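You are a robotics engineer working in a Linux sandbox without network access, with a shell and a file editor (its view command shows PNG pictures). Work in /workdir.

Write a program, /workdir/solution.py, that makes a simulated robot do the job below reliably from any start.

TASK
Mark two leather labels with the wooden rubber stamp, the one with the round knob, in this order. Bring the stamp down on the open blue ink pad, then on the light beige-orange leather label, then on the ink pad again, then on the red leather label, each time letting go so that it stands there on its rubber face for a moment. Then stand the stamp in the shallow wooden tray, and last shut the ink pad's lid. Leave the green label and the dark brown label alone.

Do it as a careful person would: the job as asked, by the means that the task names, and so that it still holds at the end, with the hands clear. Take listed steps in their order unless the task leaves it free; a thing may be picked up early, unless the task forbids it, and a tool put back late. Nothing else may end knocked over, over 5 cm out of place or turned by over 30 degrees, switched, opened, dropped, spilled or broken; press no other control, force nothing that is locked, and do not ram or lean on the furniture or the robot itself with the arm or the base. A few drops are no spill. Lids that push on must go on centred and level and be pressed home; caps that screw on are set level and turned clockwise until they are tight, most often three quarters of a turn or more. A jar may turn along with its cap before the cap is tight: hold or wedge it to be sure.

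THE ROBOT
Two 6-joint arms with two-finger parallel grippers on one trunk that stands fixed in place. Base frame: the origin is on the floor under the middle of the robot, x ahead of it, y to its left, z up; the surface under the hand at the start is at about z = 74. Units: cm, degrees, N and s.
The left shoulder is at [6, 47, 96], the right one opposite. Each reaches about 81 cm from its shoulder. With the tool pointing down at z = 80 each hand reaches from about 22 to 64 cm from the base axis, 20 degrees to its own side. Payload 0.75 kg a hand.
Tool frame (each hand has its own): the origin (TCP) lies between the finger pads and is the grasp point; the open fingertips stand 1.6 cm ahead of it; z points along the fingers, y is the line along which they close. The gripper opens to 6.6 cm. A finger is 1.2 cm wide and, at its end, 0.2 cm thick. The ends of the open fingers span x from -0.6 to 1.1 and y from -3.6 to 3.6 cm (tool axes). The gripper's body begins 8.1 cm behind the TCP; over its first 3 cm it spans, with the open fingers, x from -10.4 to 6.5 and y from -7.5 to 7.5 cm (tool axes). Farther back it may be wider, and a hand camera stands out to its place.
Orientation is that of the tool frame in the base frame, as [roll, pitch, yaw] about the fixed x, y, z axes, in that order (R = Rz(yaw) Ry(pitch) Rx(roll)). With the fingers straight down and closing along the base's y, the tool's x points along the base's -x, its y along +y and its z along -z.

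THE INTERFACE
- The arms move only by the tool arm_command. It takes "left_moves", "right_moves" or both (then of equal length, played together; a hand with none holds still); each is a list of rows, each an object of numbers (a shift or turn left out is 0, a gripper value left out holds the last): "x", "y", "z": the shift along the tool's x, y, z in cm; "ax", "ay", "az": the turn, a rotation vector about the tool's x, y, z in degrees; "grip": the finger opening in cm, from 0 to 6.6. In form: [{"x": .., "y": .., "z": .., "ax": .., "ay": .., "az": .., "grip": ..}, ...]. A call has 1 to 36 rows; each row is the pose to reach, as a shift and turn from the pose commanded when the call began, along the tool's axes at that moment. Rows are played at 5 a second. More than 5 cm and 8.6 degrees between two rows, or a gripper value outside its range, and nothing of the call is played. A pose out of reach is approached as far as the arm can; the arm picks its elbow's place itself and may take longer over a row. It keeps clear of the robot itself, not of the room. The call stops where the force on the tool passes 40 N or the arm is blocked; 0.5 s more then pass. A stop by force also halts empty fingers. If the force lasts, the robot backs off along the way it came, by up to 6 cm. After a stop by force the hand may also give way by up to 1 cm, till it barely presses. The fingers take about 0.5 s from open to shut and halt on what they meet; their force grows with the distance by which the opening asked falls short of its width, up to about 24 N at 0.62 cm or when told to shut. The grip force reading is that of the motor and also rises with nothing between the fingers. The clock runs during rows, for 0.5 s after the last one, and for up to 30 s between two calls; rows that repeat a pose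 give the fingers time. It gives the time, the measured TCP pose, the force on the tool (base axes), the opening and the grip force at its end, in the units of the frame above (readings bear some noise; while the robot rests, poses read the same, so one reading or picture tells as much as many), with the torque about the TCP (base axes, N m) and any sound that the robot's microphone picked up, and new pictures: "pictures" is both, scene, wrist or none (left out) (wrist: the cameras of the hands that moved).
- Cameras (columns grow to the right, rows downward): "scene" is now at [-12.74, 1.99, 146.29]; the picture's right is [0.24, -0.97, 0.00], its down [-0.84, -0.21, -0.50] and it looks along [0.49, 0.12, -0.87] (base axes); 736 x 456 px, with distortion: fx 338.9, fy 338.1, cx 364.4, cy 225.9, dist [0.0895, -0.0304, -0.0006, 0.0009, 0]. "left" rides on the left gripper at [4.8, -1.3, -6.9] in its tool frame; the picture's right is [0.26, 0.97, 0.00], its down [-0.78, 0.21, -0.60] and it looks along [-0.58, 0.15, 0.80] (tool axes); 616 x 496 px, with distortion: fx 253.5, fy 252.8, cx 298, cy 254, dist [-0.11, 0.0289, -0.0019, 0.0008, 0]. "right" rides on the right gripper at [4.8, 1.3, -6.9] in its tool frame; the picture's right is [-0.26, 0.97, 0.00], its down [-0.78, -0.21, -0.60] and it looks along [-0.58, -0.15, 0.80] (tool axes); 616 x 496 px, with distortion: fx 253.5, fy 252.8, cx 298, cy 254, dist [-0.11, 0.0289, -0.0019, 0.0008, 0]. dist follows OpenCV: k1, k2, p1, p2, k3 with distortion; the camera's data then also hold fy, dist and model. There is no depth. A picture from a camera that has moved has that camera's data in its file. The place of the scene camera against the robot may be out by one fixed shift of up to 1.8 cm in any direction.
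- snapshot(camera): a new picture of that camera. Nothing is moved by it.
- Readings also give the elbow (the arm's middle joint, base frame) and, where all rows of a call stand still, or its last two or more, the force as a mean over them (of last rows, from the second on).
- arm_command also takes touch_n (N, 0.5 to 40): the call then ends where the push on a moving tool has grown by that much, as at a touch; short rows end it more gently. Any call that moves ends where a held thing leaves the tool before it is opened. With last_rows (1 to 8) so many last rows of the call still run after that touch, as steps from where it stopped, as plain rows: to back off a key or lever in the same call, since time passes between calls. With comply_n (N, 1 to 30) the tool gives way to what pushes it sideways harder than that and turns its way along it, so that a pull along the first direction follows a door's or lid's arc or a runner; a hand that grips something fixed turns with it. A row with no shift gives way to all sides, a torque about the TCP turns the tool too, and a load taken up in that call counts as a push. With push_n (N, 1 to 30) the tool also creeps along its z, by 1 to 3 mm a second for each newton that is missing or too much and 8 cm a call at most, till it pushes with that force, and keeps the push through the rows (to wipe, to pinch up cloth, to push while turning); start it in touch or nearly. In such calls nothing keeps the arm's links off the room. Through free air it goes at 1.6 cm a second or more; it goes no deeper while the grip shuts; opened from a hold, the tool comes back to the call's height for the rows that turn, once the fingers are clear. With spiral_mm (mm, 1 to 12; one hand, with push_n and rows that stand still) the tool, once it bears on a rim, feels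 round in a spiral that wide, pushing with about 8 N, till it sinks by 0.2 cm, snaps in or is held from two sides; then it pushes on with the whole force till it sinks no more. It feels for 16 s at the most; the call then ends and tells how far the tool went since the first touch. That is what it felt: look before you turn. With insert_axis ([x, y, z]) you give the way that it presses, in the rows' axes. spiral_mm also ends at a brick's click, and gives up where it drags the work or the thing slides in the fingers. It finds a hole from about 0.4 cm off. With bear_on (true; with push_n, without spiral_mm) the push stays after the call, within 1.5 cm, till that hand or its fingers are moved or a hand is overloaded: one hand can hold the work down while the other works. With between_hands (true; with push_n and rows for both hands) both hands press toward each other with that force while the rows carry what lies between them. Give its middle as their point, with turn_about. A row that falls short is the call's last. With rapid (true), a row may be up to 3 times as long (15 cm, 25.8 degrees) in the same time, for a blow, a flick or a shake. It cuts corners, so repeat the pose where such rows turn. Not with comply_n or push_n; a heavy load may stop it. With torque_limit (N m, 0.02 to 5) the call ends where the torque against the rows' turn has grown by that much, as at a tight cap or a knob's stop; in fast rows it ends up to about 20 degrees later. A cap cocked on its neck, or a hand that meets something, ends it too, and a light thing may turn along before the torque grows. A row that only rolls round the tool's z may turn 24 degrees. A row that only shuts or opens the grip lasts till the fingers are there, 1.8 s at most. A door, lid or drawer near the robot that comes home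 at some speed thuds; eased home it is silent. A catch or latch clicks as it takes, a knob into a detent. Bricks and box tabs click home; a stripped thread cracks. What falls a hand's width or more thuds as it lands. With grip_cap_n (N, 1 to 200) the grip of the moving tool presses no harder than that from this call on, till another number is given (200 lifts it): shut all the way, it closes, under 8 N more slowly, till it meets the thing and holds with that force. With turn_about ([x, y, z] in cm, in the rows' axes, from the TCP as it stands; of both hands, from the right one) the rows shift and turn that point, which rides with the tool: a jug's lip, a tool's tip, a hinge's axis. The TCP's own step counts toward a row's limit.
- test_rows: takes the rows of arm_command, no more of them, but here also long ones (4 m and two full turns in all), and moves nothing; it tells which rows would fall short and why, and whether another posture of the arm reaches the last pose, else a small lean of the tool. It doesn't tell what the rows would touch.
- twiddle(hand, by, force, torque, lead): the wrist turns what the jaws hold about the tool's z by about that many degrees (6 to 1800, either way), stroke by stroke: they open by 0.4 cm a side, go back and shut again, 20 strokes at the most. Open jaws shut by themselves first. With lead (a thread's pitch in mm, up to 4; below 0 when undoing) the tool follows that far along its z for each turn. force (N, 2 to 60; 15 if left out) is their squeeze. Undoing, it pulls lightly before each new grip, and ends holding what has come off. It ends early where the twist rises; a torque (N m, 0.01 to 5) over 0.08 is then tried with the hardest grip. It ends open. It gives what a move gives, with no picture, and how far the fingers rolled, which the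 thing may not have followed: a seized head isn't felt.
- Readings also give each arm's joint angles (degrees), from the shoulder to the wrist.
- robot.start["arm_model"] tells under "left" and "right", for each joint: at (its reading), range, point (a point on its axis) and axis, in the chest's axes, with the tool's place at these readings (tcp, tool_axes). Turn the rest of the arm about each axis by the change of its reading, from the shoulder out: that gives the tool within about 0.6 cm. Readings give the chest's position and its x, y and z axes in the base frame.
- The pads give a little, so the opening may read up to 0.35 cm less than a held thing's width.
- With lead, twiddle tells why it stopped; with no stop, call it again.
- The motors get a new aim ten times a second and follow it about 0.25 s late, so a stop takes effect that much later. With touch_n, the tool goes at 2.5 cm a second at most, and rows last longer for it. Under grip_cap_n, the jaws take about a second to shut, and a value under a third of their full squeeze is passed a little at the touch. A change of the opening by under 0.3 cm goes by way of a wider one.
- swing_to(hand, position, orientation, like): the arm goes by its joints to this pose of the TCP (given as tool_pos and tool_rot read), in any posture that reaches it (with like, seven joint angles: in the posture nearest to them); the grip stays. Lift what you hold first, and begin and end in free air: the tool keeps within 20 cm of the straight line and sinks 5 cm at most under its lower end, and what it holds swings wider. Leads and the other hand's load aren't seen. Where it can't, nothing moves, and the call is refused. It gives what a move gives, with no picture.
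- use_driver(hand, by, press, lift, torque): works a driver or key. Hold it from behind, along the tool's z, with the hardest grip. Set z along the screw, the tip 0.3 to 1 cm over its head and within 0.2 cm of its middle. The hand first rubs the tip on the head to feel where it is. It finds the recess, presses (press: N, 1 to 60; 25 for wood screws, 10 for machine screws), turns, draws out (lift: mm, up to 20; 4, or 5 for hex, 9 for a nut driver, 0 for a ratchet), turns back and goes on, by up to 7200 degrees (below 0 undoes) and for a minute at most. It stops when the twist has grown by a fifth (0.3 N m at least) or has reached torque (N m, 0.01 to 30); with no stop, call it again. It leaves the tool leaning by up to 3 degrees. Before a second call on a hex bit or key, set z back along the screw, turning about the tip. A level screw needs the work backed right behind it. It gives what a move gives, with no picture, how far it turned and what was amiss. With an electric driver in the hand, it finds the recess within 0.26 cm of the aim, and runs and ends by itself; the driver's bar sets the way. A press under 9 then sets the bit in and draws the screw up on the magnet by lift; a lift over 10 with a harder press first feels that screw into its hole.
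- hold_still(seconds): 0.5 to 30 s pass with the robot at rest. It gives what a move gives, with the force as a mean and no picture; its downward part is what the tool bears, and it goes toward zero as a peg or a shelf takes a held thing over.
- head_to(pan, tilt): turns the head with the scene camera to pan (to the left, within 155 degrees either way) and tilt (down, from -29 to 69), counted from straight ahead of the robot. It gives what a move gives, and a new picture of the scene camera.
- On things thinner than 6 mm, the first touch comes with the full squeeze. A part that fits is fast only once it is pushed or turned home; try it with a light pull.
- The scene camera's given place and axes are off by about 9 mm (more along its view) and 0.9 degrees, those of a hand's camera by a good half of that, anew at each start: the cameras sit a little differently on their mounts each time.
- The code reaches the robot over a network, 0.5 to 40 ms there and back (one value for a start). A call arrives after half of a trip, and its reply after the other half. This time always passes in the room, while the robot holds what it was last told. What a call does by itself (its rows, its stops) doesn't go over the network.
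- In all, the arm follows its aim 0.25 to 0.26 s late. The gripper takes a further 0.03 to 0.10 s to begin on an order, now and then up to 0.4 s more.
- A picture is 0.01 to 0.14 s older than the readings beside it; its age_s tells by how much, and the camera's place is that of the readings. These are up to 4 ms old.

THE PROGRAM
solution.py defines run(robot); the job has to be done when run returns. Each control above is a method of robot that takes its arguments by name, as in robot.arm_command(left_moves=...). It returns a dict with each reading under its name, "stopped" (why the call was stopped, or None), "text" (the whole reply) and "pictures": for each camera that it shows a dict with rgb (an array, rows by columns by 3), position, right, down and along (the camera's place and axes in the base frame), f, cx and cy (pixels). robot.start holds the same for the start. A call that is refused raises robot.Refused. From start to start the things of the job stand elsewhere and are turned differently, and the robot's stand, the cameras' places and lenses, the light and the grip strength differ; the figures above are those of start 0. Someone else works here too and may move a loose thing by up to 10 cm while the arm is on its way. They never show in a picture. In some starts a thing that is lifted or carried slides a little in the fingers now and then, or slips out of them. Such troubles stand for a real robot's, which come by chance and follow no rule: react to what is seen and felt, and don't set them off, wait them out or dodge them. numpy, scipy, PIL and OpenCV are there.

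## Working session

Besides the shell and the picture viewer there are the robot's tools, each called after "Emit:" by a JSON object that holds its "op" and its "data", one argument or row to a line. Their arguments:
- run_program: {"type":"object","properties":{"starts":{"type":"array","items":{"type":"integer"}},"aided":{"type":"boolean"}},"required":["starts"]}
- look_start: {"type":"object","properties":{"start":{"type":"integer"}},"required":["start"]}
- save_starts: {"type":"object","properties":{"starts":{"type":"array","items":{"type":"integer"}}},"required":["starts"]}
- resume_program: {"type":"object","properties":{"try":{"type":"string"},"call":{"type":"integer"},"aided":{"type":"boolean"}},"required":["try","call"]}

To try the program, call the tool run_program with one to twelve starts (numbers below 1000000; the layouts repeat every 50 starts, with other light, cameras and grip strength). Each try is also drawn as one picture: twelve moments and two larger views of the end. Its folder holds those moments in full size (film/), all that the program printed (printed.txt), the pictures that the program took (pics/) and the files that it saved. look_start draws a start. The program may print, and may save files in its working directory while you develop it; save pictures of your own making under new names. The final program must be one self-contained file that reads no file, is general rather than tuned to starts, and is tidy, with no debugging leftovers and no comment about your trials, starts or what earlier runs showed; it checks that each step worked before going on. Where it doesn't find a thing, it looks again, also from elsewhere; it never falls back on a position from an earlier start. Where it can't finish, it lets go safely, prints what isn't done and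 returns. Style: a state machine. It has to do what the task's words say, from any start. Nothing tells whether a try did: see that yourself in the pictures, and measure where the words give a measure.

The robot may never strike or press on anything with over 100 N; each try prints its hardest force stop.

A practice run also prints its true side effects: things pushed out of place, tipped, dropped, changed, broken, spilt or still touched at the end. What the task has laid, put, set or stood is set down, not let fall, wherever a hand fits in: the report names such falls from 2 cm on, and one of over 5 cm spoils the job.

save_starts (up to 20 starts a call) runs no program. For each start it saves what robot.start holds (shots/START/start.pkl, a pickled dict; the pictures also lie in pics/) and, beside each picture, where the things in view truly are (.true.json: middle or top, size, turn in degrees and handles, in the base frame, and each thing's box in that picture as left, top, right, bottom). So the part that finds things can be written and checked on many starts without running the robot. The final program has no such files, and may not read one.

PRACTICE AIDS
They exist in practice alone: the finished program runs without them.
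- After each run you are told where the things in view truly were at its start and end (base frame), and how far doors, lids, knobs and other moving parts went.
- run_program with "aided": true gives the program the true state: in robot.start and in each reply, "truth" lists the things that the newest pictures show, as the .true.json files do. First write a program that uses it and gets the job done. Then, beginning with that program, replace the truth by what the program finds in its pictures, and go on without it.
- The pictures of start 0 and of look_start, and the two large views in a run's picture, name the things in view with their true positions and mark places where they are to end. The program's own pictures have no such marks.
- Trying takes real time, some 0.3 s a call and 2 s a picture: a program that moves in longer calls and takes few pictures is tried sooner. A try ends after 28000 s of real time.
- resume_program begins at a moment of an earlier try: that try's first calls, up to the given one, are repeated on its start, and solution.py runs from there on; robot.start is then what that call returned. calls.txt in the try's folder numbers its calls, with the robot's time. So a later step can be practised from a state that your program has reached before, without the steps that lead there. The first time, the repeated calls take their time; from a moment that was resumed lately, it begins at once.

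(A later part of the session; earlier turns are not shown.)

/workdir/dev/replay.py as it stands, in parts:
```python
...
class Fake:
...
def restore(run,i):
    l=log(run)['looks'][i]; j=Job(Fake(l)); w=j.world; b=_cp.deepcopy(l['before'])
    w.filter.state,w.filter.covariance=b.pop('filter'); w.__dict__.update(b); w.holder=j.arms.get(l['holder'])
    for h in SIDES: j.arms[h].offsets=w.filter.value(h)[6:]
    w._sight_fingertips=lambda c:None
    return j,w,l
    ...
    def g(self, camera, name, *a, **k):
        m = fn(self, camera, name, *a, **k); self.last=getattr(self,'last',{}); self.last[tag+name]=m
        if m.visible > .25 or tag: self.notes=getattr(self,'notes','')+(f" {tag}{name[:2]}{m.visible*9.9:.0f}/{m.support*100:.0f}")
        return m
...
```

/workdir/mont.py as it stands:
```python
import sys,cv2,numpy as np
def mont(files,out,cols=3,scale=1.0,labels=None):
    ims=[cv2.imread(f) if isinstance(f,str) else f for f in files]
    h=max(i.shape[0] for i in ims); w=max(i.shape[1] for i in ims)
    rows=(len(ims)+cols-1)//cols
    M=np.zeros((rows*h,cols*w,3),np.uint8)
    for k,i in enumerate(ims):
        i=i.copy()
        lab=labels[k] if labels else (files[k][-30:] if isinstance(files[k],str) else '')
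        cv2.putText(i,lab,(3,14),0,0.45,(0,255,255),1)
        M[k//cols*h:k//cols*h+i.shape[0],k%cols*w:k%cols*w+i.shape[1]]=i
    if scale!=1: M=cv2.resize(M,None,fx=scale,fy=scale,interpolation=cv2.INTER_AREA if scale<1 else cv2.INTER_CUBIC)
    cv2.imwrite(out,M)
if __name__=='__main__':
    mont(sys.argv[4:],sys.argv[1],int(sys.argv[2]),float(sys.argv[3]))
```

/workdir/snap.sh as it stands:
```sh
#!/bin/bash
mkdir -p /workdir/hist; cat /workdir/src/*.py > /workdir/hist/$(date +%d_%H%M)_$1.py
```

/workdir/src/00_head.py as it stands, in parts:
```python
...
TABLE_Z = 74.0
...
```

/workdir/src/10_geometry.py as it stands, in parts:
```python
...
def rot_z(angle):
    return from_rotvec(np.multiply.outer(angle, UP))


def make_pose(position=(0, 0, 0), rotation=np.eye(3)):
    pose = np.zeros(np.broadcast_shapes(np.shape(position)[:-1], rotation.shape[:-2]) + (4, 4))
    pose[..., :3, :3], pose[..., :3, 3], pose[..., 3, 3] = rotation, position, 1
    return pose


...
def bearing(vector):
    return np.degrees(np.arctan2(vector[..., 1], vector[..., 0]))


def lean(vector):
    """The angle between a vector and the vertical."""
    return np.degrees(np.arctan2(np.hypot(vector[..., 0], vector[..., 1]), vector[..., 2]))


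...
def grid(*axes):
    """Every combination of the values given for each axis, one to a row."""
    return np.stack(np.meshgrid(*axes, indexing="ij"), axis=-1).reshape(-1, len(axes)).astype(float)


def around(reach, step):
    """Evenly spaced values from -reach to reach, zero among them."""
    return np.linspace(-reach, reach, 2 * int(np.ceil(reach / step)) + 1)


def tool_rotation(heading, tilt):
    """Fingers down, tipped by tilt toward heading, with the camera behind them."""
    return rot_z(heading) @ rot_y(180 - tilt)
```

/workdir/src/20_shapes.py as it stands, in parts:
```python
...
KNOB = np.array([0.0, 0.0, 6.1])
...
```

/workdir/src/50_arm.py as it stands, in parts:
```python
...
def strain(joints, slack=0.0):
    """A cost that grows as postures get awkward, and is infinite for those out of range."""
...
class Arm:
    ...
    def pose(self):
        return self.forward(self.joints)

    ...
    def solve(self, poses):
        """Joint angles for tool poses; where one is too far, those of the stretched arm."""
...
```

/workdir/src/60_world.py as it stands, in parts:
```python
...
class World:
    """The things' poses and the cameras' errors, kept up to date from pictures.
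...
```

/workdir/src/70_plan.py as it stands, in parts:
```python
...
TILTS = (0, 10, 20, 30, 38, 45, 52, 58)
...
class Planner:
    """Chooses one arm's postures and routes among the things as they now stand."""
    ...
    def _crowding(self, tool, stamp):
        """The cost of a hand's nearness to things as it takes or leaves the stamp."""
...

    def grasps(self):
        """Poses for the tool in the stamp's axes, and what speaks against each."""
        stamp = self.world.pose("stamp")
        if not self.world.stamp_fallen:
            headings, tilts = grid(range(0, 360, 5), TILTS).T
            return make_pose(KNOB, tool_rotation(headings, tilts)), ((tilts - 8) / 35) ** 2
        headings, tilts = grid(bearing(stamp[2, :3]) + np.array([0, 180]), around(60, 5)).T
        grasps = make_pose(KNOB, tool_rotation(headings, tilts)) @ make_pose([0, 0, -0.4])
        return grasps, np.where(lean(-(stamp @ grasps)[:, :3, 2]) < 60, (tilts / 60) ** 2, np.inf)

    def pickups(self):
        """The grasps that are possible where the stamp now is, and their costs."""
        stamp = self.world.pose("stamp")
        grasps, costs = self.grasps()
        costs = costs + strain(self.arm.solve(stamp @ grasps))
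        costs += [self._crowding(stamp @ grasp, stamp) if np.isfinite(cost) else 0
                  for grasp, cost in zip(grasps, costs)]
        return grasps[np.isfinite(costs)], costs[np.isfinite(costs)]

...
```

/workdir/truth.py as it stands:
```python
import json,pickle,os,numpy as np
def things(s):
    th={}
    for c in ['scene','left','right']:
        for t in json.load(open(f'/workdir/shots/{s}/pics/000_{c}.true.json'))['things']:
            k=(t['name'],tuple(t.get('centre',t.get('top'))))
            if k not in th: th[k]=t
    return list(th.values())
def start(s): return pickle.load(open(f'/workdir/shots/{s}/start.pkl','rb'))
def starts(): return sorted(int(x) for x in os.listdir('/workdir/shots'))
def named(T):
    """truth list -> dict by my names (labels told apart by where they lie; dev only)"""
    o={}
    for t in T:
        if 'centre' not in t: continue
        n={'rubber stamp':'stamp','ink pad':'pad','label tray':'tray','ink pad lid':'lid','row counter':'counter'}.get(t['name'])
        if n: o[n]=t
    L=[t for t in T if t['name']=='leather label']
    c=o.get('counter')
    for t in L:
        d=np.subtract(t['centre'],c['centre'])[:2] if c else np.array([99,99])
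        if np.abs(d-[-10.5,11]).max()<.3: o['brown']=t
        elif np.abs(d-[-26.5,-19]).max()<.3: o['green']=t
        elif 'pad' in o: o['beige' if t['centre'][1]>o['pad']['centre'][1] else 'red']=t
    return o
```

```bash
cd /workdir && cat dev/fault.py dev/wrap.py dev/replay.py dev/ed.py && cat sm.py tr.sh rr.sh
```

```text
# ---- development fault injection ----
_F = dict(done=False, state=None)
def _arm_fault(job):
    rng = np.random.default_rng(int(abs(np.sum(job.link.readings['right_tool_pos'])) * 1000) + SEED)
    _F.update(job=job, rng=rng, kind=str(rng.choice(KINDS)), step=int(rng.integers(0, 5)))
    if _F['kind'] == 'movelid': _F['step'] = 5
    print('FAULT plan', _F['kind'], _F['step'])
_init = Job.__init__
def _init2(self, robot): _init(self, robot); _arm_fault(self)
Job.__init__ = _init2
def _say(*a): print('FAULT', *a); _p('  FAULT', *a); _F['done'] = True
def _wrong_place(w, name):
    rng = _F['rng']
    for _ in range(200):
        a, r = rng.uniform(0, 360), rng.uniform(3, 10); s = rot_z(a) @ [r, 0, 0]; p = origin(w.pose(name)) + s
        size = dict(pad=8, tray=8).get(name, 3)
        if 24 < p[0] < 58 and all(norm((p - origin(w.pose(n)))[:2]) > size + dict(pad=7, tray=7).get(n, 2) for n in w.known if n not in (name, 'stamp')): break
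    turn = rng.uniform(-25, 25)
    if name == 'stamp': w.stamp = make_pose(p, rot_z(turn) @ w.stamp[:3, :3])
    else: w.filter.state[w.filter.index[name]] += [s[0], s[1], turn]
    _say('belief of', name, 'shifted', s.round(1), round(turn))
def _fstate(name):
    fn = getattr(Job, name)
    def g(self):
        _F['state'] = name; w = self.world; rng = _F['rng']
        if not _F['done'] and self.step == _F['step']:
            k = _F['kind']
            if k == 'movestation' and name == 'carry': _wrong_place(w, self.station)
            if k == 'movelid' and name == 'shut_lid': _wrong_place(w, 'pad')
            if k == 'aside' and name == 'carry': _say('aside'); return State.PUT_ASIDE
            if k == 'giveup' and name == 'set_down': _say('giveup'); return State.GIVE_UP
        if not _F['done'] and _F['kind'] == 'movestamp' and name == 'approach': _wrong_place(w, 'stamp')
        return fn(self)
    setattr(Job, name, g)
for _s in State:
    if _s is not State.DONE: _fstate(_s.name.lower())
_lower = Arm.lower
def _lower2(self, pose, **k):
    _lower(self, pose, **k)
    if _F['kind'] == 'press' and _F['job'].step < 2:
        here = self.pose; self.glide(shifted(here, -3.0 * UP), in_touch=True); _say('press', self.link.call('hold_still', seconds=1)[self.side + '_force']); self.glide(here, in_touch=True); self.relax()
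Arm.lower = _lower2
_play = Arm._play
def _play2(self, poses, **grip):
    job, rng = _F['job'], _F['rng']
    if not _F['done'] and job.step == _F['step'] and job.world.holder is self and _F['state'] == 'carry' and len(poses) > 3 and not grip:
        if _F['kind'] in ('drop', 'tip'):
            k = int(rng.integers(1, len(poses))); _play(self, poses[:k])
            if _F['kind'] == 'tip':
                turn = max((np.r_[0, 0, 1, rot_z(a) @ [38, 0, 0]] for a in rng.uniform(0, 360, 2)), key=lambda t: -overreach(self.solve(nudged(self.commanded, t))))
                _F['done'] = True; self.glide(nudged(self.pose, turn), stride=2); poses = [self.commanded] * 99
            _say('drop from', round(job.world.pose('stamp')[2, 3] - 74, 1), 'at', origin(job.world.pose('stamp'))[:2])
            _play(self, list(poses[k:k + 2]), grip=4.2); _play(self, [self.commanded] * 3, grip=0.0)
            raise Setback('the held thing left the tool')
    return _play(self, poses, **grip)
Arm._play = _play2


# ---- development logging (not part of the final program) ----
import pickle, traceback, copy as _cp, time as _time
np.set_printoptions(precision=2, suppress=True, linewidth=220)
_LOG = []; _LOOKS = []; _T = open('trace.txt', 'w')
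def _p(*a): print(*a, file=_T, flush=True)
_call = Link.call
def _call2(self, control, **kw):
    r = _call(self, control, **kw); _LOG.append((control, kw, r))
    for l in r['text'].split('\n'):
        if 'heard' in l or 'reach' in l: _p('     !!', len(_LOG), l[:300])
    if r.get('stopped'): _p('     !! stopped', len(_LOG), r['stopped'])
    return r
Link.call = _call2
_look = World.look
def _look2(self, camera, wanted=()):
    before = _cp.deepcopy(dict(filter=(self.filter.state, self.filter.covariance), known=self.known, lid_angle=self.lid_angle, stamp=self.stamp))
    self._notes = []
    seen = _look(self, camera, wanted); r = _LOG[-1][2]; v = self.views[camera]
    rd = {k: x for k, x in self.link.readings.items() if k not in ('pictures', 'truth')}
    _LOOKS.append(dict(call=len(_LOG), camera=camera, wanted=set(wanted), before=before, holder=self.holder and self.holder.side, picture=r['pictures'][camera], readings=rd, truth=r.get('truth'), seen=seen, pose=v.pose, error=self.filter.value(camera), poses={n: self.pose(n) for n in self.known}))
    line = f"  look {len(_LOOKS)-1} c{len(_LOG)} {camera} {' '.join(self._notes)} err {self.filter.value(camera)[-6:].round(1)}"
    if 'stamp' in seen and camera != 'scene':
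        h = inv(self.arms[camera].pose) @ self.pose('stamp'); line += f" knob {apply(h, KNOB)} lean {lean(self.pose('stamp')[:3,2]):.1f} z {self.pose('stamp')[2,3]:.2f}"
    st = [t for t in r.get('truth') or [] if t['name'] == 'rubber stamp']
    if st and 'stamp' in self.known: line += f" | true {st[0]['centre']} tilt {st[0]['tilt']} d {apply(self.pose('stamp'), KNOB) - st[0]['handles'][0]}"
    _p(line)
    I = np.clip(v.image[..., ::-1] * 220, 0, 255).astype(np.uint8).copy()
    for n in self.known:
        for q in v.outline(self.shape(n), self.pose(n), 200)[1]:
            if np.abs(q).max() < 5000: cv2.circle(I, tuple(np.round(q).astype(int)), 0, (0, 255, 0) if n in seen else (255, 0, 255), -1)
    cv2.imwrite(f'look{len(_LOOKS)-1:02d}.jpg', I if camera == 'scene' else I[::-1, ::-1])
    return seen
World.look = _look2
def _note(fn, tag):
    def g(self, camera, name, *a, **k):
        m = fn(self, camera, name, *a, **k)
        if m.visible > .25 or tag: self._notes.append(f"{tag}{name[:2]}{m.visible*9.9:.0f}/{m.support*100:.0f}")
        return m
    return g
World._track = _note(World._track, ''); World._seek = _note(World._seek, 'S:')
def _state(name):
    fn = getattr(Job, name)
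    def g(self):
        _p(f"{name.upper()} step {self.step} c{len(_LOG)} t{self.link.readings['time_s']} {self.arm.side} q {self.arm.joints.round(0)} w {self.arm.opening}")
        try: return fn(self)
        except Setback as e: _p('  SETBACK', e); raise
    setattr(Job, name, g)
for _s in State:
    if _s is not State.DONE: _state(_s.name.lower())
_follow = Arm.follow
def _follow2(self, path, in_touch=False):
    _follow(self, path, in_touch); d = difference(self.pose, self.forward(path[-1]))
    _p(f"    move c{len(_LOG)} {self.side} n{len(path)} to {origin(self.pose).round(1)} miss {d[:3]} {norm(d[3:]):.1f} dq {(self.joints - path[-1]).round(1)} F {self.link.readings[self.side + '_force']}")
Arm.follow = _follow2
_on = Job._stamp_on
def _on2(self, name, **a):
    r = _on(self, name, **a)
    if 'stamp' in self.world.known:
        s = inv(self.world.pose(name)) @ self.world.pose('stamp'); line = f"  on {name} {r} {origin(s)} yaw {wrap(bearing(s[:,0]),180):.0f} lean {lean(s[:3,2]):.1f}"
        st = [t for t in _LOOKS[-1]['truth'] or [] if t['name'] == 'rubber stamp']
        if st:
            c = [t for l in _LOOKS[::-1] for t in l['truth'] if t['name'] in ('leather label', 'ink pad', 'label tray') and 'centre' in t and norm(np.subtract(t['centre'], st[0]['centre'])[:2]) < 4.5]
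            if c: line += f" | TRUE {np.subtract(st[0]['centre'], c[0]['centre'])[:2]} foot {st[0]['foot_top_z'][0]} yaw {wrap(st[0]['yaw'] - c[0]['yaw'], 180)} tilt {st[0]['tilt']}"
        _p(line)
    return r
Job._stamp_on = _on2
def run(robot):
    t0 = _time.time()
    try: Job(robot).run()
    except Exception: traceback.print_exc(); _p(traceback.format_exc())
    finally:
        print('looks', len(_LOOKS), 'calls', len(_LOG), 'real', round(_time.time() - t0))
        for l in _LOOKS: l['picture'] = dict(l['picture'], rgb=cv2.imencode('.png', l['picture']['rgb'])[1])
        pickle.dump(dict(looks=_LOOKS, calls=[(c, k, {a: b for a, b in r.items() if a != 'pictures'}) for c, k, r in _LOG]), open('log.pkl', 'wb'))
exec(open('/workdir/dev/load.py').read())
import copy as _cp
class Fake:
    Refused=KeyError
    def __init__(s,l): s.start=l['readings']; s.l=l
    def snapshot(s,camera): return {'pictures':{camera:dict(s.l['picture'],rgb=cv2.imdecode(s.l['picture']['rgb'],1))}}
_C={}
def log(run):
    if run not in _C: _C.clear(); _C[run]=pickle.load(open('/workdir/runs/%03d_start%d/log.pkl'%tuple(map(int,run.split('/'))),'rb'))
    return _C[run]
def restore(run,i):
    l=log(run)['looks'][i]; j=Job(Fake(l)); w=j.world; b=_cp.deepcopy(l['before'])
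    w.filter.state,w.filter.covariance=b.pop('filter'); w.__dict__.update(b); w.holder=j.arms.get(l['holder'])
    for h in SIDES: j.arms[h].offsets=w.filter.value(h)[6:]
    w._sight_fingertips=lambda c:None
    return j,w,l
def _note(fn, tag):
    def g(self, camera, name, *a, **k):
        m = fn(self, camera, name, *a, **k); self.last=getattr(self,'last',{}); self.last[tag+name]=m
        if m.visible > .25 or tag: self.notes=getattr(self,'notes','')+(f" {tag}{name[:2]}{m.visible*9.9:.0f}/{m.support*100:.0f}")
        return m
    return g
World._track = _note(World._track, ''); World._seek = _note(World._seek, 'S:')
def relook(run,i):
    j,w,l=restore(run,i); seen=w.look(l['camera'],l['wanted']); return j,w,l,seen
def cropat(I,v,p,r,Z,out=400):
    x,y=((v.project(p)+.5)*Z).astype(int); r=int(r*v.scale(p)*Z); I=cv2.copyMakeBorder(I,1500,1500,1500,1500,0)
    return cv2.resize(I[y+1500-r:y+1500+r,x+1500-r:x+1500+r],(out,out),interpolation=cv2.INTER_CUBIC)
def sub(f,a,b):
    import glob
    f=glob.glob(f'/workdir/src/{f}*')[0] if '/' not in f else f
    s=open(f).read(); assert s.count(a)==1,(f,a,s.count(a)); open(f,'w').write(s.replace(a,b))
def cut(f,a,b,new):
    "replace from the start of a up to the start of b"
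    import glob
    f=glob.glob(f'/workdir/src/{f}*')[0] if '/' not in f else f
    s=open(f).read(); assert s.count(a)==1,(a,s.count(a)); i=s.index(a); j=s.index(b,i+1) if b else len(s); open(f,'w').write(s[:i]+new+s[j:])
# sm.py RUN : one compact summary per try of a run (aided or not)
import sys,glob,re,pickle,numpy as np
for d in sorted(glob.glob('/workdir/runs/%03d_start*'%int(sys.argv[1])),key=lambda d:int(d.split('start')[1])):
    T=open(d+'/trace.txt').read().split('\n'); out=[]
    for a,b in zip(T,T[1:]):
        if a.startswith('  on ') and (b.startswith('SURVEY') or 'SETBACK' in b):
            m=re.match(r'  on (\w+).*?(True|False) \[(.*?)\] yaw (\S+)',a); e=np.hypot(*list(map(float,m[3].split()))[:2]); t=re.search(r'TRUE \[(.*?)\] foot (\S+) yaw (\S+) tilt (\S+)',a)
            out.append(f"{m[1][:1]}{'' if m[2]=='True' else '!'} {e:.1f}"+(f"/{np.hypot(*map(float,t[1].split())):.1f}" if t else '')+f" y{float(m[4]):.0f}"+(f' t{t[4]}' if t and t[4]!='0' else ''))
    ev=[]; G=pickle.load(open(d+'/log.pkl','rb')); last={}; hold=None
    for i,l in enumerate(G['looks']):
        for n,p in l['poses'].items():
            if n!='stamp' and n in last and i>4 and np.linalg.norm(p[:2,3]-last[n][:2,3])>1.5: ev.append(f'{i}:{n[:3]} jump {np.linalg.norm(p[:2,3]-last[n][:2,3]):.1f}')
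            last[n]=p
        if l['holder']==l['camera'] and 'stamp' in l['wanted']:
            if 'stamp' not in l['seen']: ev.append(f'{i}:held unseen')
            h=np.linalg.inv(l['pose'])@l['poses']['stamp']
            if hold is not None and np.linalg.norm(h[:3,3]-hold[:3,3])>.5 and not T[[k for k,x in enumerate(T) if x.startswith(f'  look {i} ')][0]+1].startswith('  on'): ev.append(f'{i}:slide {np.linalg.norm(h[:3,3]-hold[:3,3]):.1f}')
            hold=h
        else: hold=None
    ev+=[re.sub(r'\s+',' ',x)[3:70] for x in T if '!!' in x and 'thud' not in x]; th=sum('thud' in x for x in T)
    print(d.split('start')[1],'|',', '.join(out),'| HO' *('HAND_OVER' in ''.join(T)),f'thuds {th}' if th!=1 else '',*ev)
#!/bin/bash
# tr.sh RUN START [pattern]  : compact trace
grep -v "^    move" /workdir/runs/$(printf %03d $1)_start$2/trace.txt | sed -E 's/ err \[[^]]*\]//; s/ +/ /g; s/\[ /[/g; s/ \]/]/g' | cut -c1-${W:-170}
#!/bin/bash
# rr.sh runs... : replays, two at a time
export OMP_NUM_THREADS=1 OPENBLAS_NUM_THREADS=1
printf '%s\n' "$@" | xargs -P2 -n1 python /workdir/dev/rerun.py $X 2>&1 | sed -E 's/ +/ /g' | cut -c1-260
```

```bash
cd /workdir && ls runs | tail -40 && python sm.py 16 && W=220 ./tr.sh 16 104 | tail -40
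```

```text
011_start2
011_start5
011_start6
011_start7
011_start9
012_start19
012_start21
012_start26
012_start28
012_start34
012_start35
012_start58
012_start60
012_start61
012_start62
012_start65
012_start68
013_start120
013_start122
013_start123
013_start124
013_start125
013_start129
013_start130
013_start131
014_start100
014_start101
014_start103
014_start104
014_start108
014_start110
015_start103
016_start104
016_start107
016_start111
016_start113
016_start115
016_start116
016_start118
016_start127
104 | p 0.2/0.2 y1, p! 13.5 y-53  thuds 0  115 left hand out of reach, approached as far as the arm can: row   117 left hand out of reach, approached as far as the arm can: row   119 left hand out of reach, approached as far as the arm can: row   121 left hand out of reach, approached as far as the arm can: row   123 left hand out of reach, approached as far as the arm can: row 
107 | p 0.3/0.3 y2, b 0.4/0.4 y0, p 0.1/0.2 y1, r 0.5/0.4 y0, t 0.3/0.2 y14  
111 | p 0.4/0.4 y5, p! 4.6 y-76  thuds 0  stopped 74 stopped in row 1 (left hand): the force on the tool pas  stopped 97 stopped in row 1 (left hand): the force on the tool pas  stopped 114 stopped in row 1 (left hand): the force on the tool pa
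113 | p 0.4/0.4 y-0, b 0.1/0.1 y-0, p 0.2/0.2 y-0, r 0.0/0.1 y1, t 0.4/0.3 y-35   29:held unseen 33:red jump 2.1 34:held unseen 35:slide 2.7  102 right hand out of reach, approached as far as the arm can: row
115 | p 0.4/0.5 y0, b 0.3/0.1 y0   42:red jump 1.6 42:row jump 1.6 48:row jump 1.7
116 |    17:bei jump 1.8 17:pad jump 2.0 17:gre jump 3.3 18:bei jump 1.8 18:pad jump 2.1 18:gre jump 3.3
118 | p 0.9/0.8 y-5, b 0.4/0.4 y0, p 0.3/0.3 y0, r 0.3/0.2 y-0, t 1.6/1.2 y16 | HO  46:held unseen
127 | p 0.5/0.5 y0, b 0.2/0.1 y-0, p 0.7/0.6 y-0, p! 14.4 y-26  thuds 0  179 left hand out of reach, approached as far as the arm can: row   190 left hand out of reach, approached as far as the arm can: row   194 left hand out of reach, approached as far as the arm can: row 
 look 24 c91 left pa4/81 tr4/98 re10/100 gr3/53 br10/100 be6/95 ro10/67 pa4/82 tr4/100 st8/94 gr3/56 be6/95 ro10/67 knob [-27.1 3.31 29.33] lean 88.7 z 75.13 | true [48.7, -4.3, 75.6] tilt 89 d [0.47 0.06 -0.33]
SURVEY step 0 c91 t132.9 left q [-91. 78. 4. 82. 120. 66.] w 5.0
APPROACH step 0 c91 t132.9 left q [-91. 78. 4. 82. 120. 66.] w 5.0
 SETBACK no hand can take the stamp to the pad
RECOVER step 0 c91 t132.9 left q [-91. 78. 4. 82. 120. 66.] w 5.0
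 look 25 c96 left pa4/83 tr5/98 re10/100 br10/98 be8/99 ro10/68 pa4/85 tr5/100 st8/93 ro10/67 knob [-24.18 1.24 35.83] lean 88.7 z 75.05 | true [48.7, -4.3, 75.6] tilt 89 d [0.53 0.18 -0.41]
SURVEY step 0 c96 t138.7 left q [-97. 78. 6. 82. 117. 70.] w 5.0
APPROACH step 0 c96 t138.7 left q [-97. 78. 6. 82. 117. 70.] w 5.0
 SETBACK no hand can take the stamp to the pad
RECOVER step 0 c96 t138.7 left q [-97. 78. 6. 82. 117. 70.] w 5.0
 look 26 c101 left pa5/73 tr6/100 re10/100 br10/99 be7/99 ro10/71 pa5/74 st7/95 ro10/71 knob [-20.69 -1.12 41.72] lean 88.6 z 75.21 | true [48.7, -4.3, 75.6] tilt 89 d [0.46 0.1 -0.24]
SURVEY step 0 c101 t144.2 left q [-102. 77. 7. 81. 114. 72.] w 5.0
APPROACH step 0 c101 t144.2 left q [-102. 77. 7. 81. 114. 72.] w 5.0
 SETBACK no hand can take the stamp to the pad
RECOVER step 0 c101 t144.2 left q [-102. 77. 7. 81. 114. 72.] w 5.0
 look 27 c106 left pa6/90 tr6/100 re10/100 br10/98 be7/100 ro10/75 pa6/90 tr6/100 st7/91 ro10/75 knob [-17.39 -2.53 46.38] lean 88.3 z 75.15 | true [48.7, -4.3, 75.6] tilt 89 d [0.58 0.18 -0.27]
SURVEY step 0 c106 t149.5 left q [-107. 77. 11. 80. 112. 75.] w 5.0
APPROACH step 0 c106 t149.5 left q [-107. 77. 11. 80. 112. 75.] w 5.0
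 SETBACK no hand can take the stamp to the pad
RECOVER step 0 c106 t149.5 left q [-107. 77. 11. 80. 112. 75.] w 5.0
 look 28 c111 left pa6/86 tr5/100 re10/100 br10/96 be6/100 ro10/82 pa6/86 tr5/100 st6/93 knob [-15.36 -4.88 51.28] lean 88.5 z 75.06 | true [48.7, -4.3, 75.6] tilt 89 d [0.75 0.19 -0.38]
SURVEY step 0 c111 t155.1 left q [-112. 80. 6. 81. 112. 83.] w 5.0
APPROACH step 0 c111 t155.1 left q [-112. 80. 6. 81. 112. 83.] w 5.0
 SETBACK no hand can take the stamp to the pad
RECOVER step 0 c111 t155.1 left q [-112. 80. 6. 81. 112. 83.] w 5.0
 !! 115 left hand out of reach, approached as far as the arm can: row 3 (row 3: the arm would meet the robot's body; short by 0.6 cm and 1.0 degrees)
 SETBACK the left arm fell short
RECOVER step 0 c115 t160.1 left q [-114. 81. 7. 80. 112. 85.] w 5.0
 !! 117 left hand out of reach, approached as far as the arm can: row 1 (row 1: the arm would meet the robot's body; short by 0.8 cm and 1.0 degrees)
 SETBACK the left arm fell short
RECOVER step 0 c117 t162.3 left q [-114. 81. 8. 80. 112. 85.] w 5.0
 !! 119 left hand out of reach, approached as far as the arm can: row 1 (row 1: the arm would meet the robot's body; short by 1.1 cm and 2.0 degrees)
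 SETBACK the left arm fell short
RECOVER step 0 c119 t164.5 left q [-114. 81. 8. 80. 112. 85.] w 5.0
 !! 121 left hand out of reach, approached as far as the arm can: row 1 (row 1: the arm would meet the robot's body; short by 1.1 cm and 2.0 degrees)
 SETBACK the left arm fell short
RECOVER step 0 c121 t166.8 left q [-114. 81. 8. 80. 112. 85.] w 5.0
 !! 123 left hand out of reach, approached as far as the arm can: row 1 (row 1: the arm would meet the robot's body; short by 0.9 cm and 2.0 degrees)
 SETBACK the left arm fell short
GIVE_UP step 0 c123 t169.0 left q [-114. 81. 8. 80. 112. 85.] w 5.0
```

```bash
cd /workdir && cat lk.py dev/load.py && for s in 104 111 115 116 127; do echo == $s; W=230 ./tr.sh 16 $s | grep -A7 FAULT | tail -8; done
```

```text
import sys,glob
from mont import mont
# lk.py cols scale RUN/START:a-b ...
files=[];names=[]
for a in sys.argv[3:]:
    if ':' in a: r,a=a.split(':'); run='/workdir/runs/%03d_start%d'%tuple(map(int,r.split('/')))
    for i in range(int(a.split('-')[0]),int(a.split('-')[-1])+1): files.append(f'{run}/look{i:02d}.jpg'); names.append(f'{r}:{i}')
mont(files,'view/a.png',int(sys.argv[1]),float(sys.argv[2]),names)
import sys,pickle,json,os,glob,time
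sys.path.insert(0,'/workdir')
for _f in sorted(glob.glob('/workdir/src/*.py')): exec(compile(open(_f).read(),_f,'exec'))
import truth
from mont import mont
np.set_printoptions(precision=2,suppress=True,linewidth=200)
def tpose(t): return make_pose([*t['centre'][:2],t['foot_top_z'][0]],rot_z(t['yaw']))
def tnamed(T): return {(k+' label' if k in('red','green','brown','beige') else k):v for k,v in truth.named(T).items()}
def draw(v,items,Z=2):
    I=cv2.resize(np.clip(v.image[...,::-1]*220,0,255).astype(np.uint8),None,fx=Z,fy=Z,interpolation=cv2.INTER_CUBIC)
    for sh,p in items:
        for q in v.outline(sh,p,200)[1]:
            if np.abs(q).max()<5000: cv2.circle(I,tuple(((q+.5)*Z).astype(int)),0,(0,255,0),-1)
    return I
== 104
 FAULT drop from 13.8 at [43.98 12.99]
 SETBACK the held thing left the tool
RECOVER step 1 c57 t75.2 left q [-60. 46. 62. 38. 79. -18.] w 0.01
 look 15 c65 left pa7/96 be9/100 ro7/100 st6/0 S:st5/69 | true [48.7, -4.3, 75.6] tilt 89 d [-8.54 15.92 17.17]
SURVEY step 1 c65 t85.2 left q [-67. 45. 42. 37. 99. -10.] w 5.0
 look 16 c66 left pa7/95 be9/100 ro10/96 S:st5/69
 look 17 c67 scene pa10/93 tr9/100 re10/100 gr10/100 br10/100 be8/100 ro10/55 S:st8/82 ro10/55 | true [48.7, -4.3, 75.6] tilt 89 d [0.12 -0.07 0.04]
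APPROACH step 1 c67 t85.2 left q [-67. 45. 42. 37. 99. -10.] w 5.0
== 111
 FAULT drop from 7.2 at [32.39 12.14]
 SETBACK the held thing left the tool
RECOVER step 1 c59 t76.1 left q [-43. 57. 50. -17. 97. 9.] w 0.0
 look 16 c67 left pa7/85 tr6/92 re10/100 gr10/83 br5/100 be10/100 ro10/79 pa7/85 tr6/90 st10/33 S:st10/93 br5/100 knob [-1.56 -5.13 25.59] lean 85.0 z 75.99 | true [28.3, 7.3, 76.6] tilt 86 d [-0.68 0.31 -0.28]
SURVEY step 1 c67 t86.1 left q [-40. 64. 13. -20. 123. 3.] w 4.99
APPROACH step 1 c67 t86.1 left q [-40. 64. 13. -20. 123. 3.] w 4.99
 on pad False [-0.6 -4.55 1.99] yaw -76 lean 85.0
 SETBACK no hand can take the stamp to the pad
== 115
 FAULT drop from 12.5 at [36.03 1.82]
 !! 85 heard: thud
 SETBACK the held thing left the tool
RECOVER step 2 c86 t105.4 left q [-41. 33. 88. -53. 43. 45.] w 0.0
 look 24 c94 left pa8/99 re10/100 st10/0 S:st4/50 | true [30.3, 5.2, 76.4] tilt 105 d [4.65 0.48 15.76]
SURVEY step 2 c94 t115.0 left q [-33. 18. 88. -44. 58. 37.] w 4.98
 look 25 c95 left pa8/99 re10/100 S:st3/75
 look 26 c96 scene pa10/92 tr10/90 re10/100 gr10/18 br10/99 be10/100 ro10/75 S:st10/87 gr4/48 ro10/75 | true [30.3, 5.2, 76.4] tilt 105 d [0.44 0.27 -0.13]
== 116
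 FAULT drop from 17.8 at [40.13 0.57]
 !! 25 heard: thud
 SETBACK the held thing left the tool
RECOVER step 0 c26 t35.9 left q [-36. 44. 59. -47. 69. 58.] w 0.0
 look 8 c34 left re8/100 st10/0 S:st10/83 knob [5.45 19.17 30.37] lean 87.8 z 75.26 | true [50.2, -4.4, 75.6] tilt 89 d [1.09 -0.45 -0.11]
SURVEY step 0 c34 t45.5 left q [-28. 38. 50. -46. 85. 52.] w 5.0
APPROACH step 0 c34 t45.5 left q [-28. 38. 50. -46. 85. 52.] w 5.0
 SETBACK no hand can take the stamp to the pad
== 127
 FAULT drop from 7.7 at [54.66 -8.28]
 SETBACK the held thing left the tool
RECOVER step 3 c115 t135.4 right q [54. 63. 47. -52. 61. 38.] w 0.01
 look 29 c123 right re8/100 ro5/77 st8/30 S:st10/99 ro5/77 knob [-1.2 8.48 25.17] lean 109.4 z 77.09 | true [59.8, -2.2, 76.3] tilt 108 d [0.34 -0.43 -0.54]
SURVEY step 3 c123 t144.8 right q [62. 51. 49. -49. 72. 35.] w 5.0
APPROACH step 3 c123 t144.8 right q [62. 51. 49. -49. 72. 35.] w 5.0
 on pad False [-6.33 -12.93 3.09] yaw -26 lean 109.4
 SETBACK no hand can take the stamp to the pad
```

```bash
cd /workdir && python lk.py 3 0.8 16/104:17 16/111:16 16/115:26 16/116:8 16/127:29
```

```text
(no output)
```

View /workdir/view/a.png

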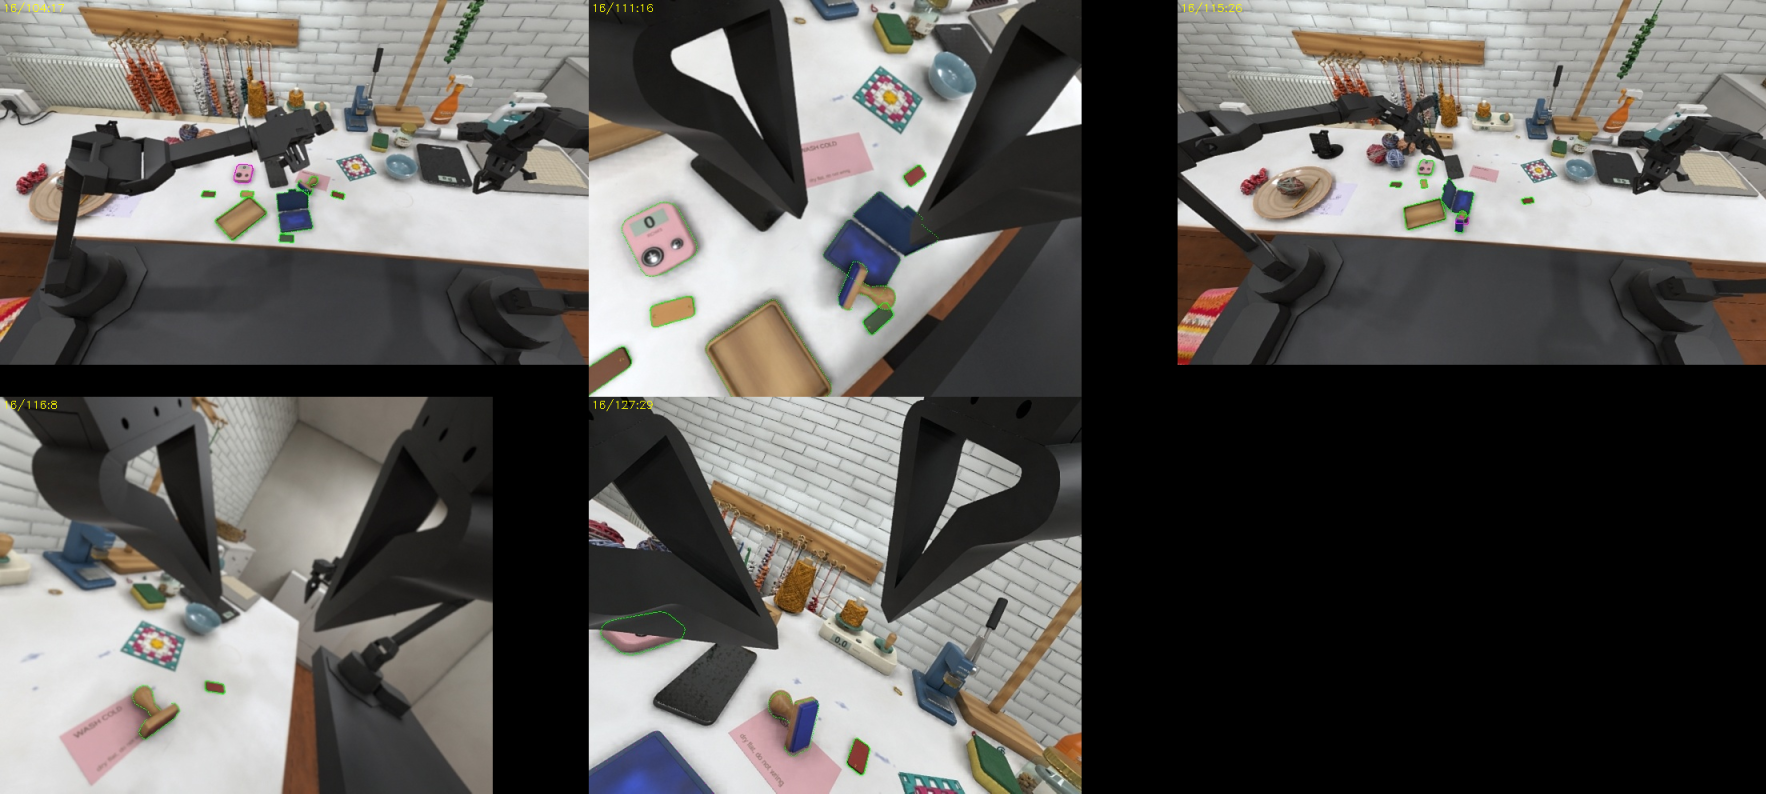

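```bash
cd /workdir && ./snap.sh before_general >/dev/null; cat > /tmp/e1.py <<'EOF'
from dev.ed import *
cut('70','''    def grasps(self):''','''    def pickups(self):''','''    def grasps(self):
        """Poses for the tool in the stamp's axes, and what speaks against each."""
        if not self.world.stamp_fallen:
            headings, tilts = grid(range(0, 360, 5), TILTS).T
            return make_pose(KNOB, tool_rotation(headings, tilts)), ((tilts - 8) / 35) ** 2
        headings, tilts = grid(range(0, 360, 10), around(56, 8)).T
        rotations = self.world.pose("stamp")[:3, :3].T @ tool_rotation(headings, tilts)
        grasps = make_pose(KNOB, rotations) @ make_pose([0, 0, -0.4])
        skews = np.abs(lean(rotations[:, :, 1]) - 90)
        possible = (skews < 40) & (lean(-rotations[:, :, 2]) < 130)  # clear of the neck, and of the block
        return grasps[possible], ((tilts / 60) ** 2 + (skews / 25) ** 2)[possible]

''')
EOF
python /tmp/e1.py 2>&1 || (cp /tmp/e1.py . && python e1.py; rm e1.py)
cat > dev/t_feas.py <<'EOF'
exec(open('/workdir/dev/replay.py').read())
j,w,l=restore('16/116',8)
w.known={'stamp'}
x,y,turn=grid(range(24,53,7),range(-36,37,9),range(0,360,15)).T
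up=make_pose(np.c_[x,y,np.full(len(x),TABLE_Z)],rot_z(turn))
for si,st in enumerate(World.STAMP_LYING):
  print('stance',si,'rows x, cols y; digits = of 12 turns feasible')
  for X in (60,52,44,36,28):
    row=[]
    for Y in (28,18,8,0):
        s=''
        for T in range(0,360,30):
            w.stamp=make_pose([X,Y,TABLE_Z],rot_z(T-bearing(st[:3,2])))@st; ok=0
            for arm in j.arms.values():
                p=Planner(w,arm); g,c=p.pickups()
                if not len(g): continue
                ok=max(ok,1)
                keep=lean(-g[:,:3,2])<75; g,c=g[keep],c[keep]
                if not len(g): continue
                far=make_pose([50,0,TABLE_Z]); c=c+[p._crowding(far@gg,far) for gg in g]
                cc=strain(arm.solve(up[:,None]@g))+c
                if np.isfinite(cc).any(): ok=2;break
            s+='.o#'[ok]
        row.append(s)
    print(X,*row)
EOF
export OMP_NUM_THREADS=1 OPENBLAS_NUM_THREADS=1; time python dev/t_feas.py
```

```text
stance 0 rows x, cols y; digits = of 12 turns feasible
60 oo########oo oo#######ooo oo.####..... ............
52 ###########o o#########oo oo######oooo oo########oo
44 ############ ############ o#########oo oo#########o
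36 ############ ############ ############ o###########
28 ####oooo#### #####ooo#### #####ooo#### #####ooo####
stance 1 rows x, cols y; digits = of 12 turns feasible
60 oo#######ooo ooo#####oooo ...####o.... ............
52 o#########oo oo#######ooo oo######oooo ..o#######o.
44 ###########o o#########oo o#########oo oo#########o
36 #####oo##### #####oo##### #####oo####o o####ooo####
28 ####oooo#### ####oooo#### ####ooooo### ####ooooo###
real	0m33.024s
user	0m31.992s
sys	0m0.808s
```

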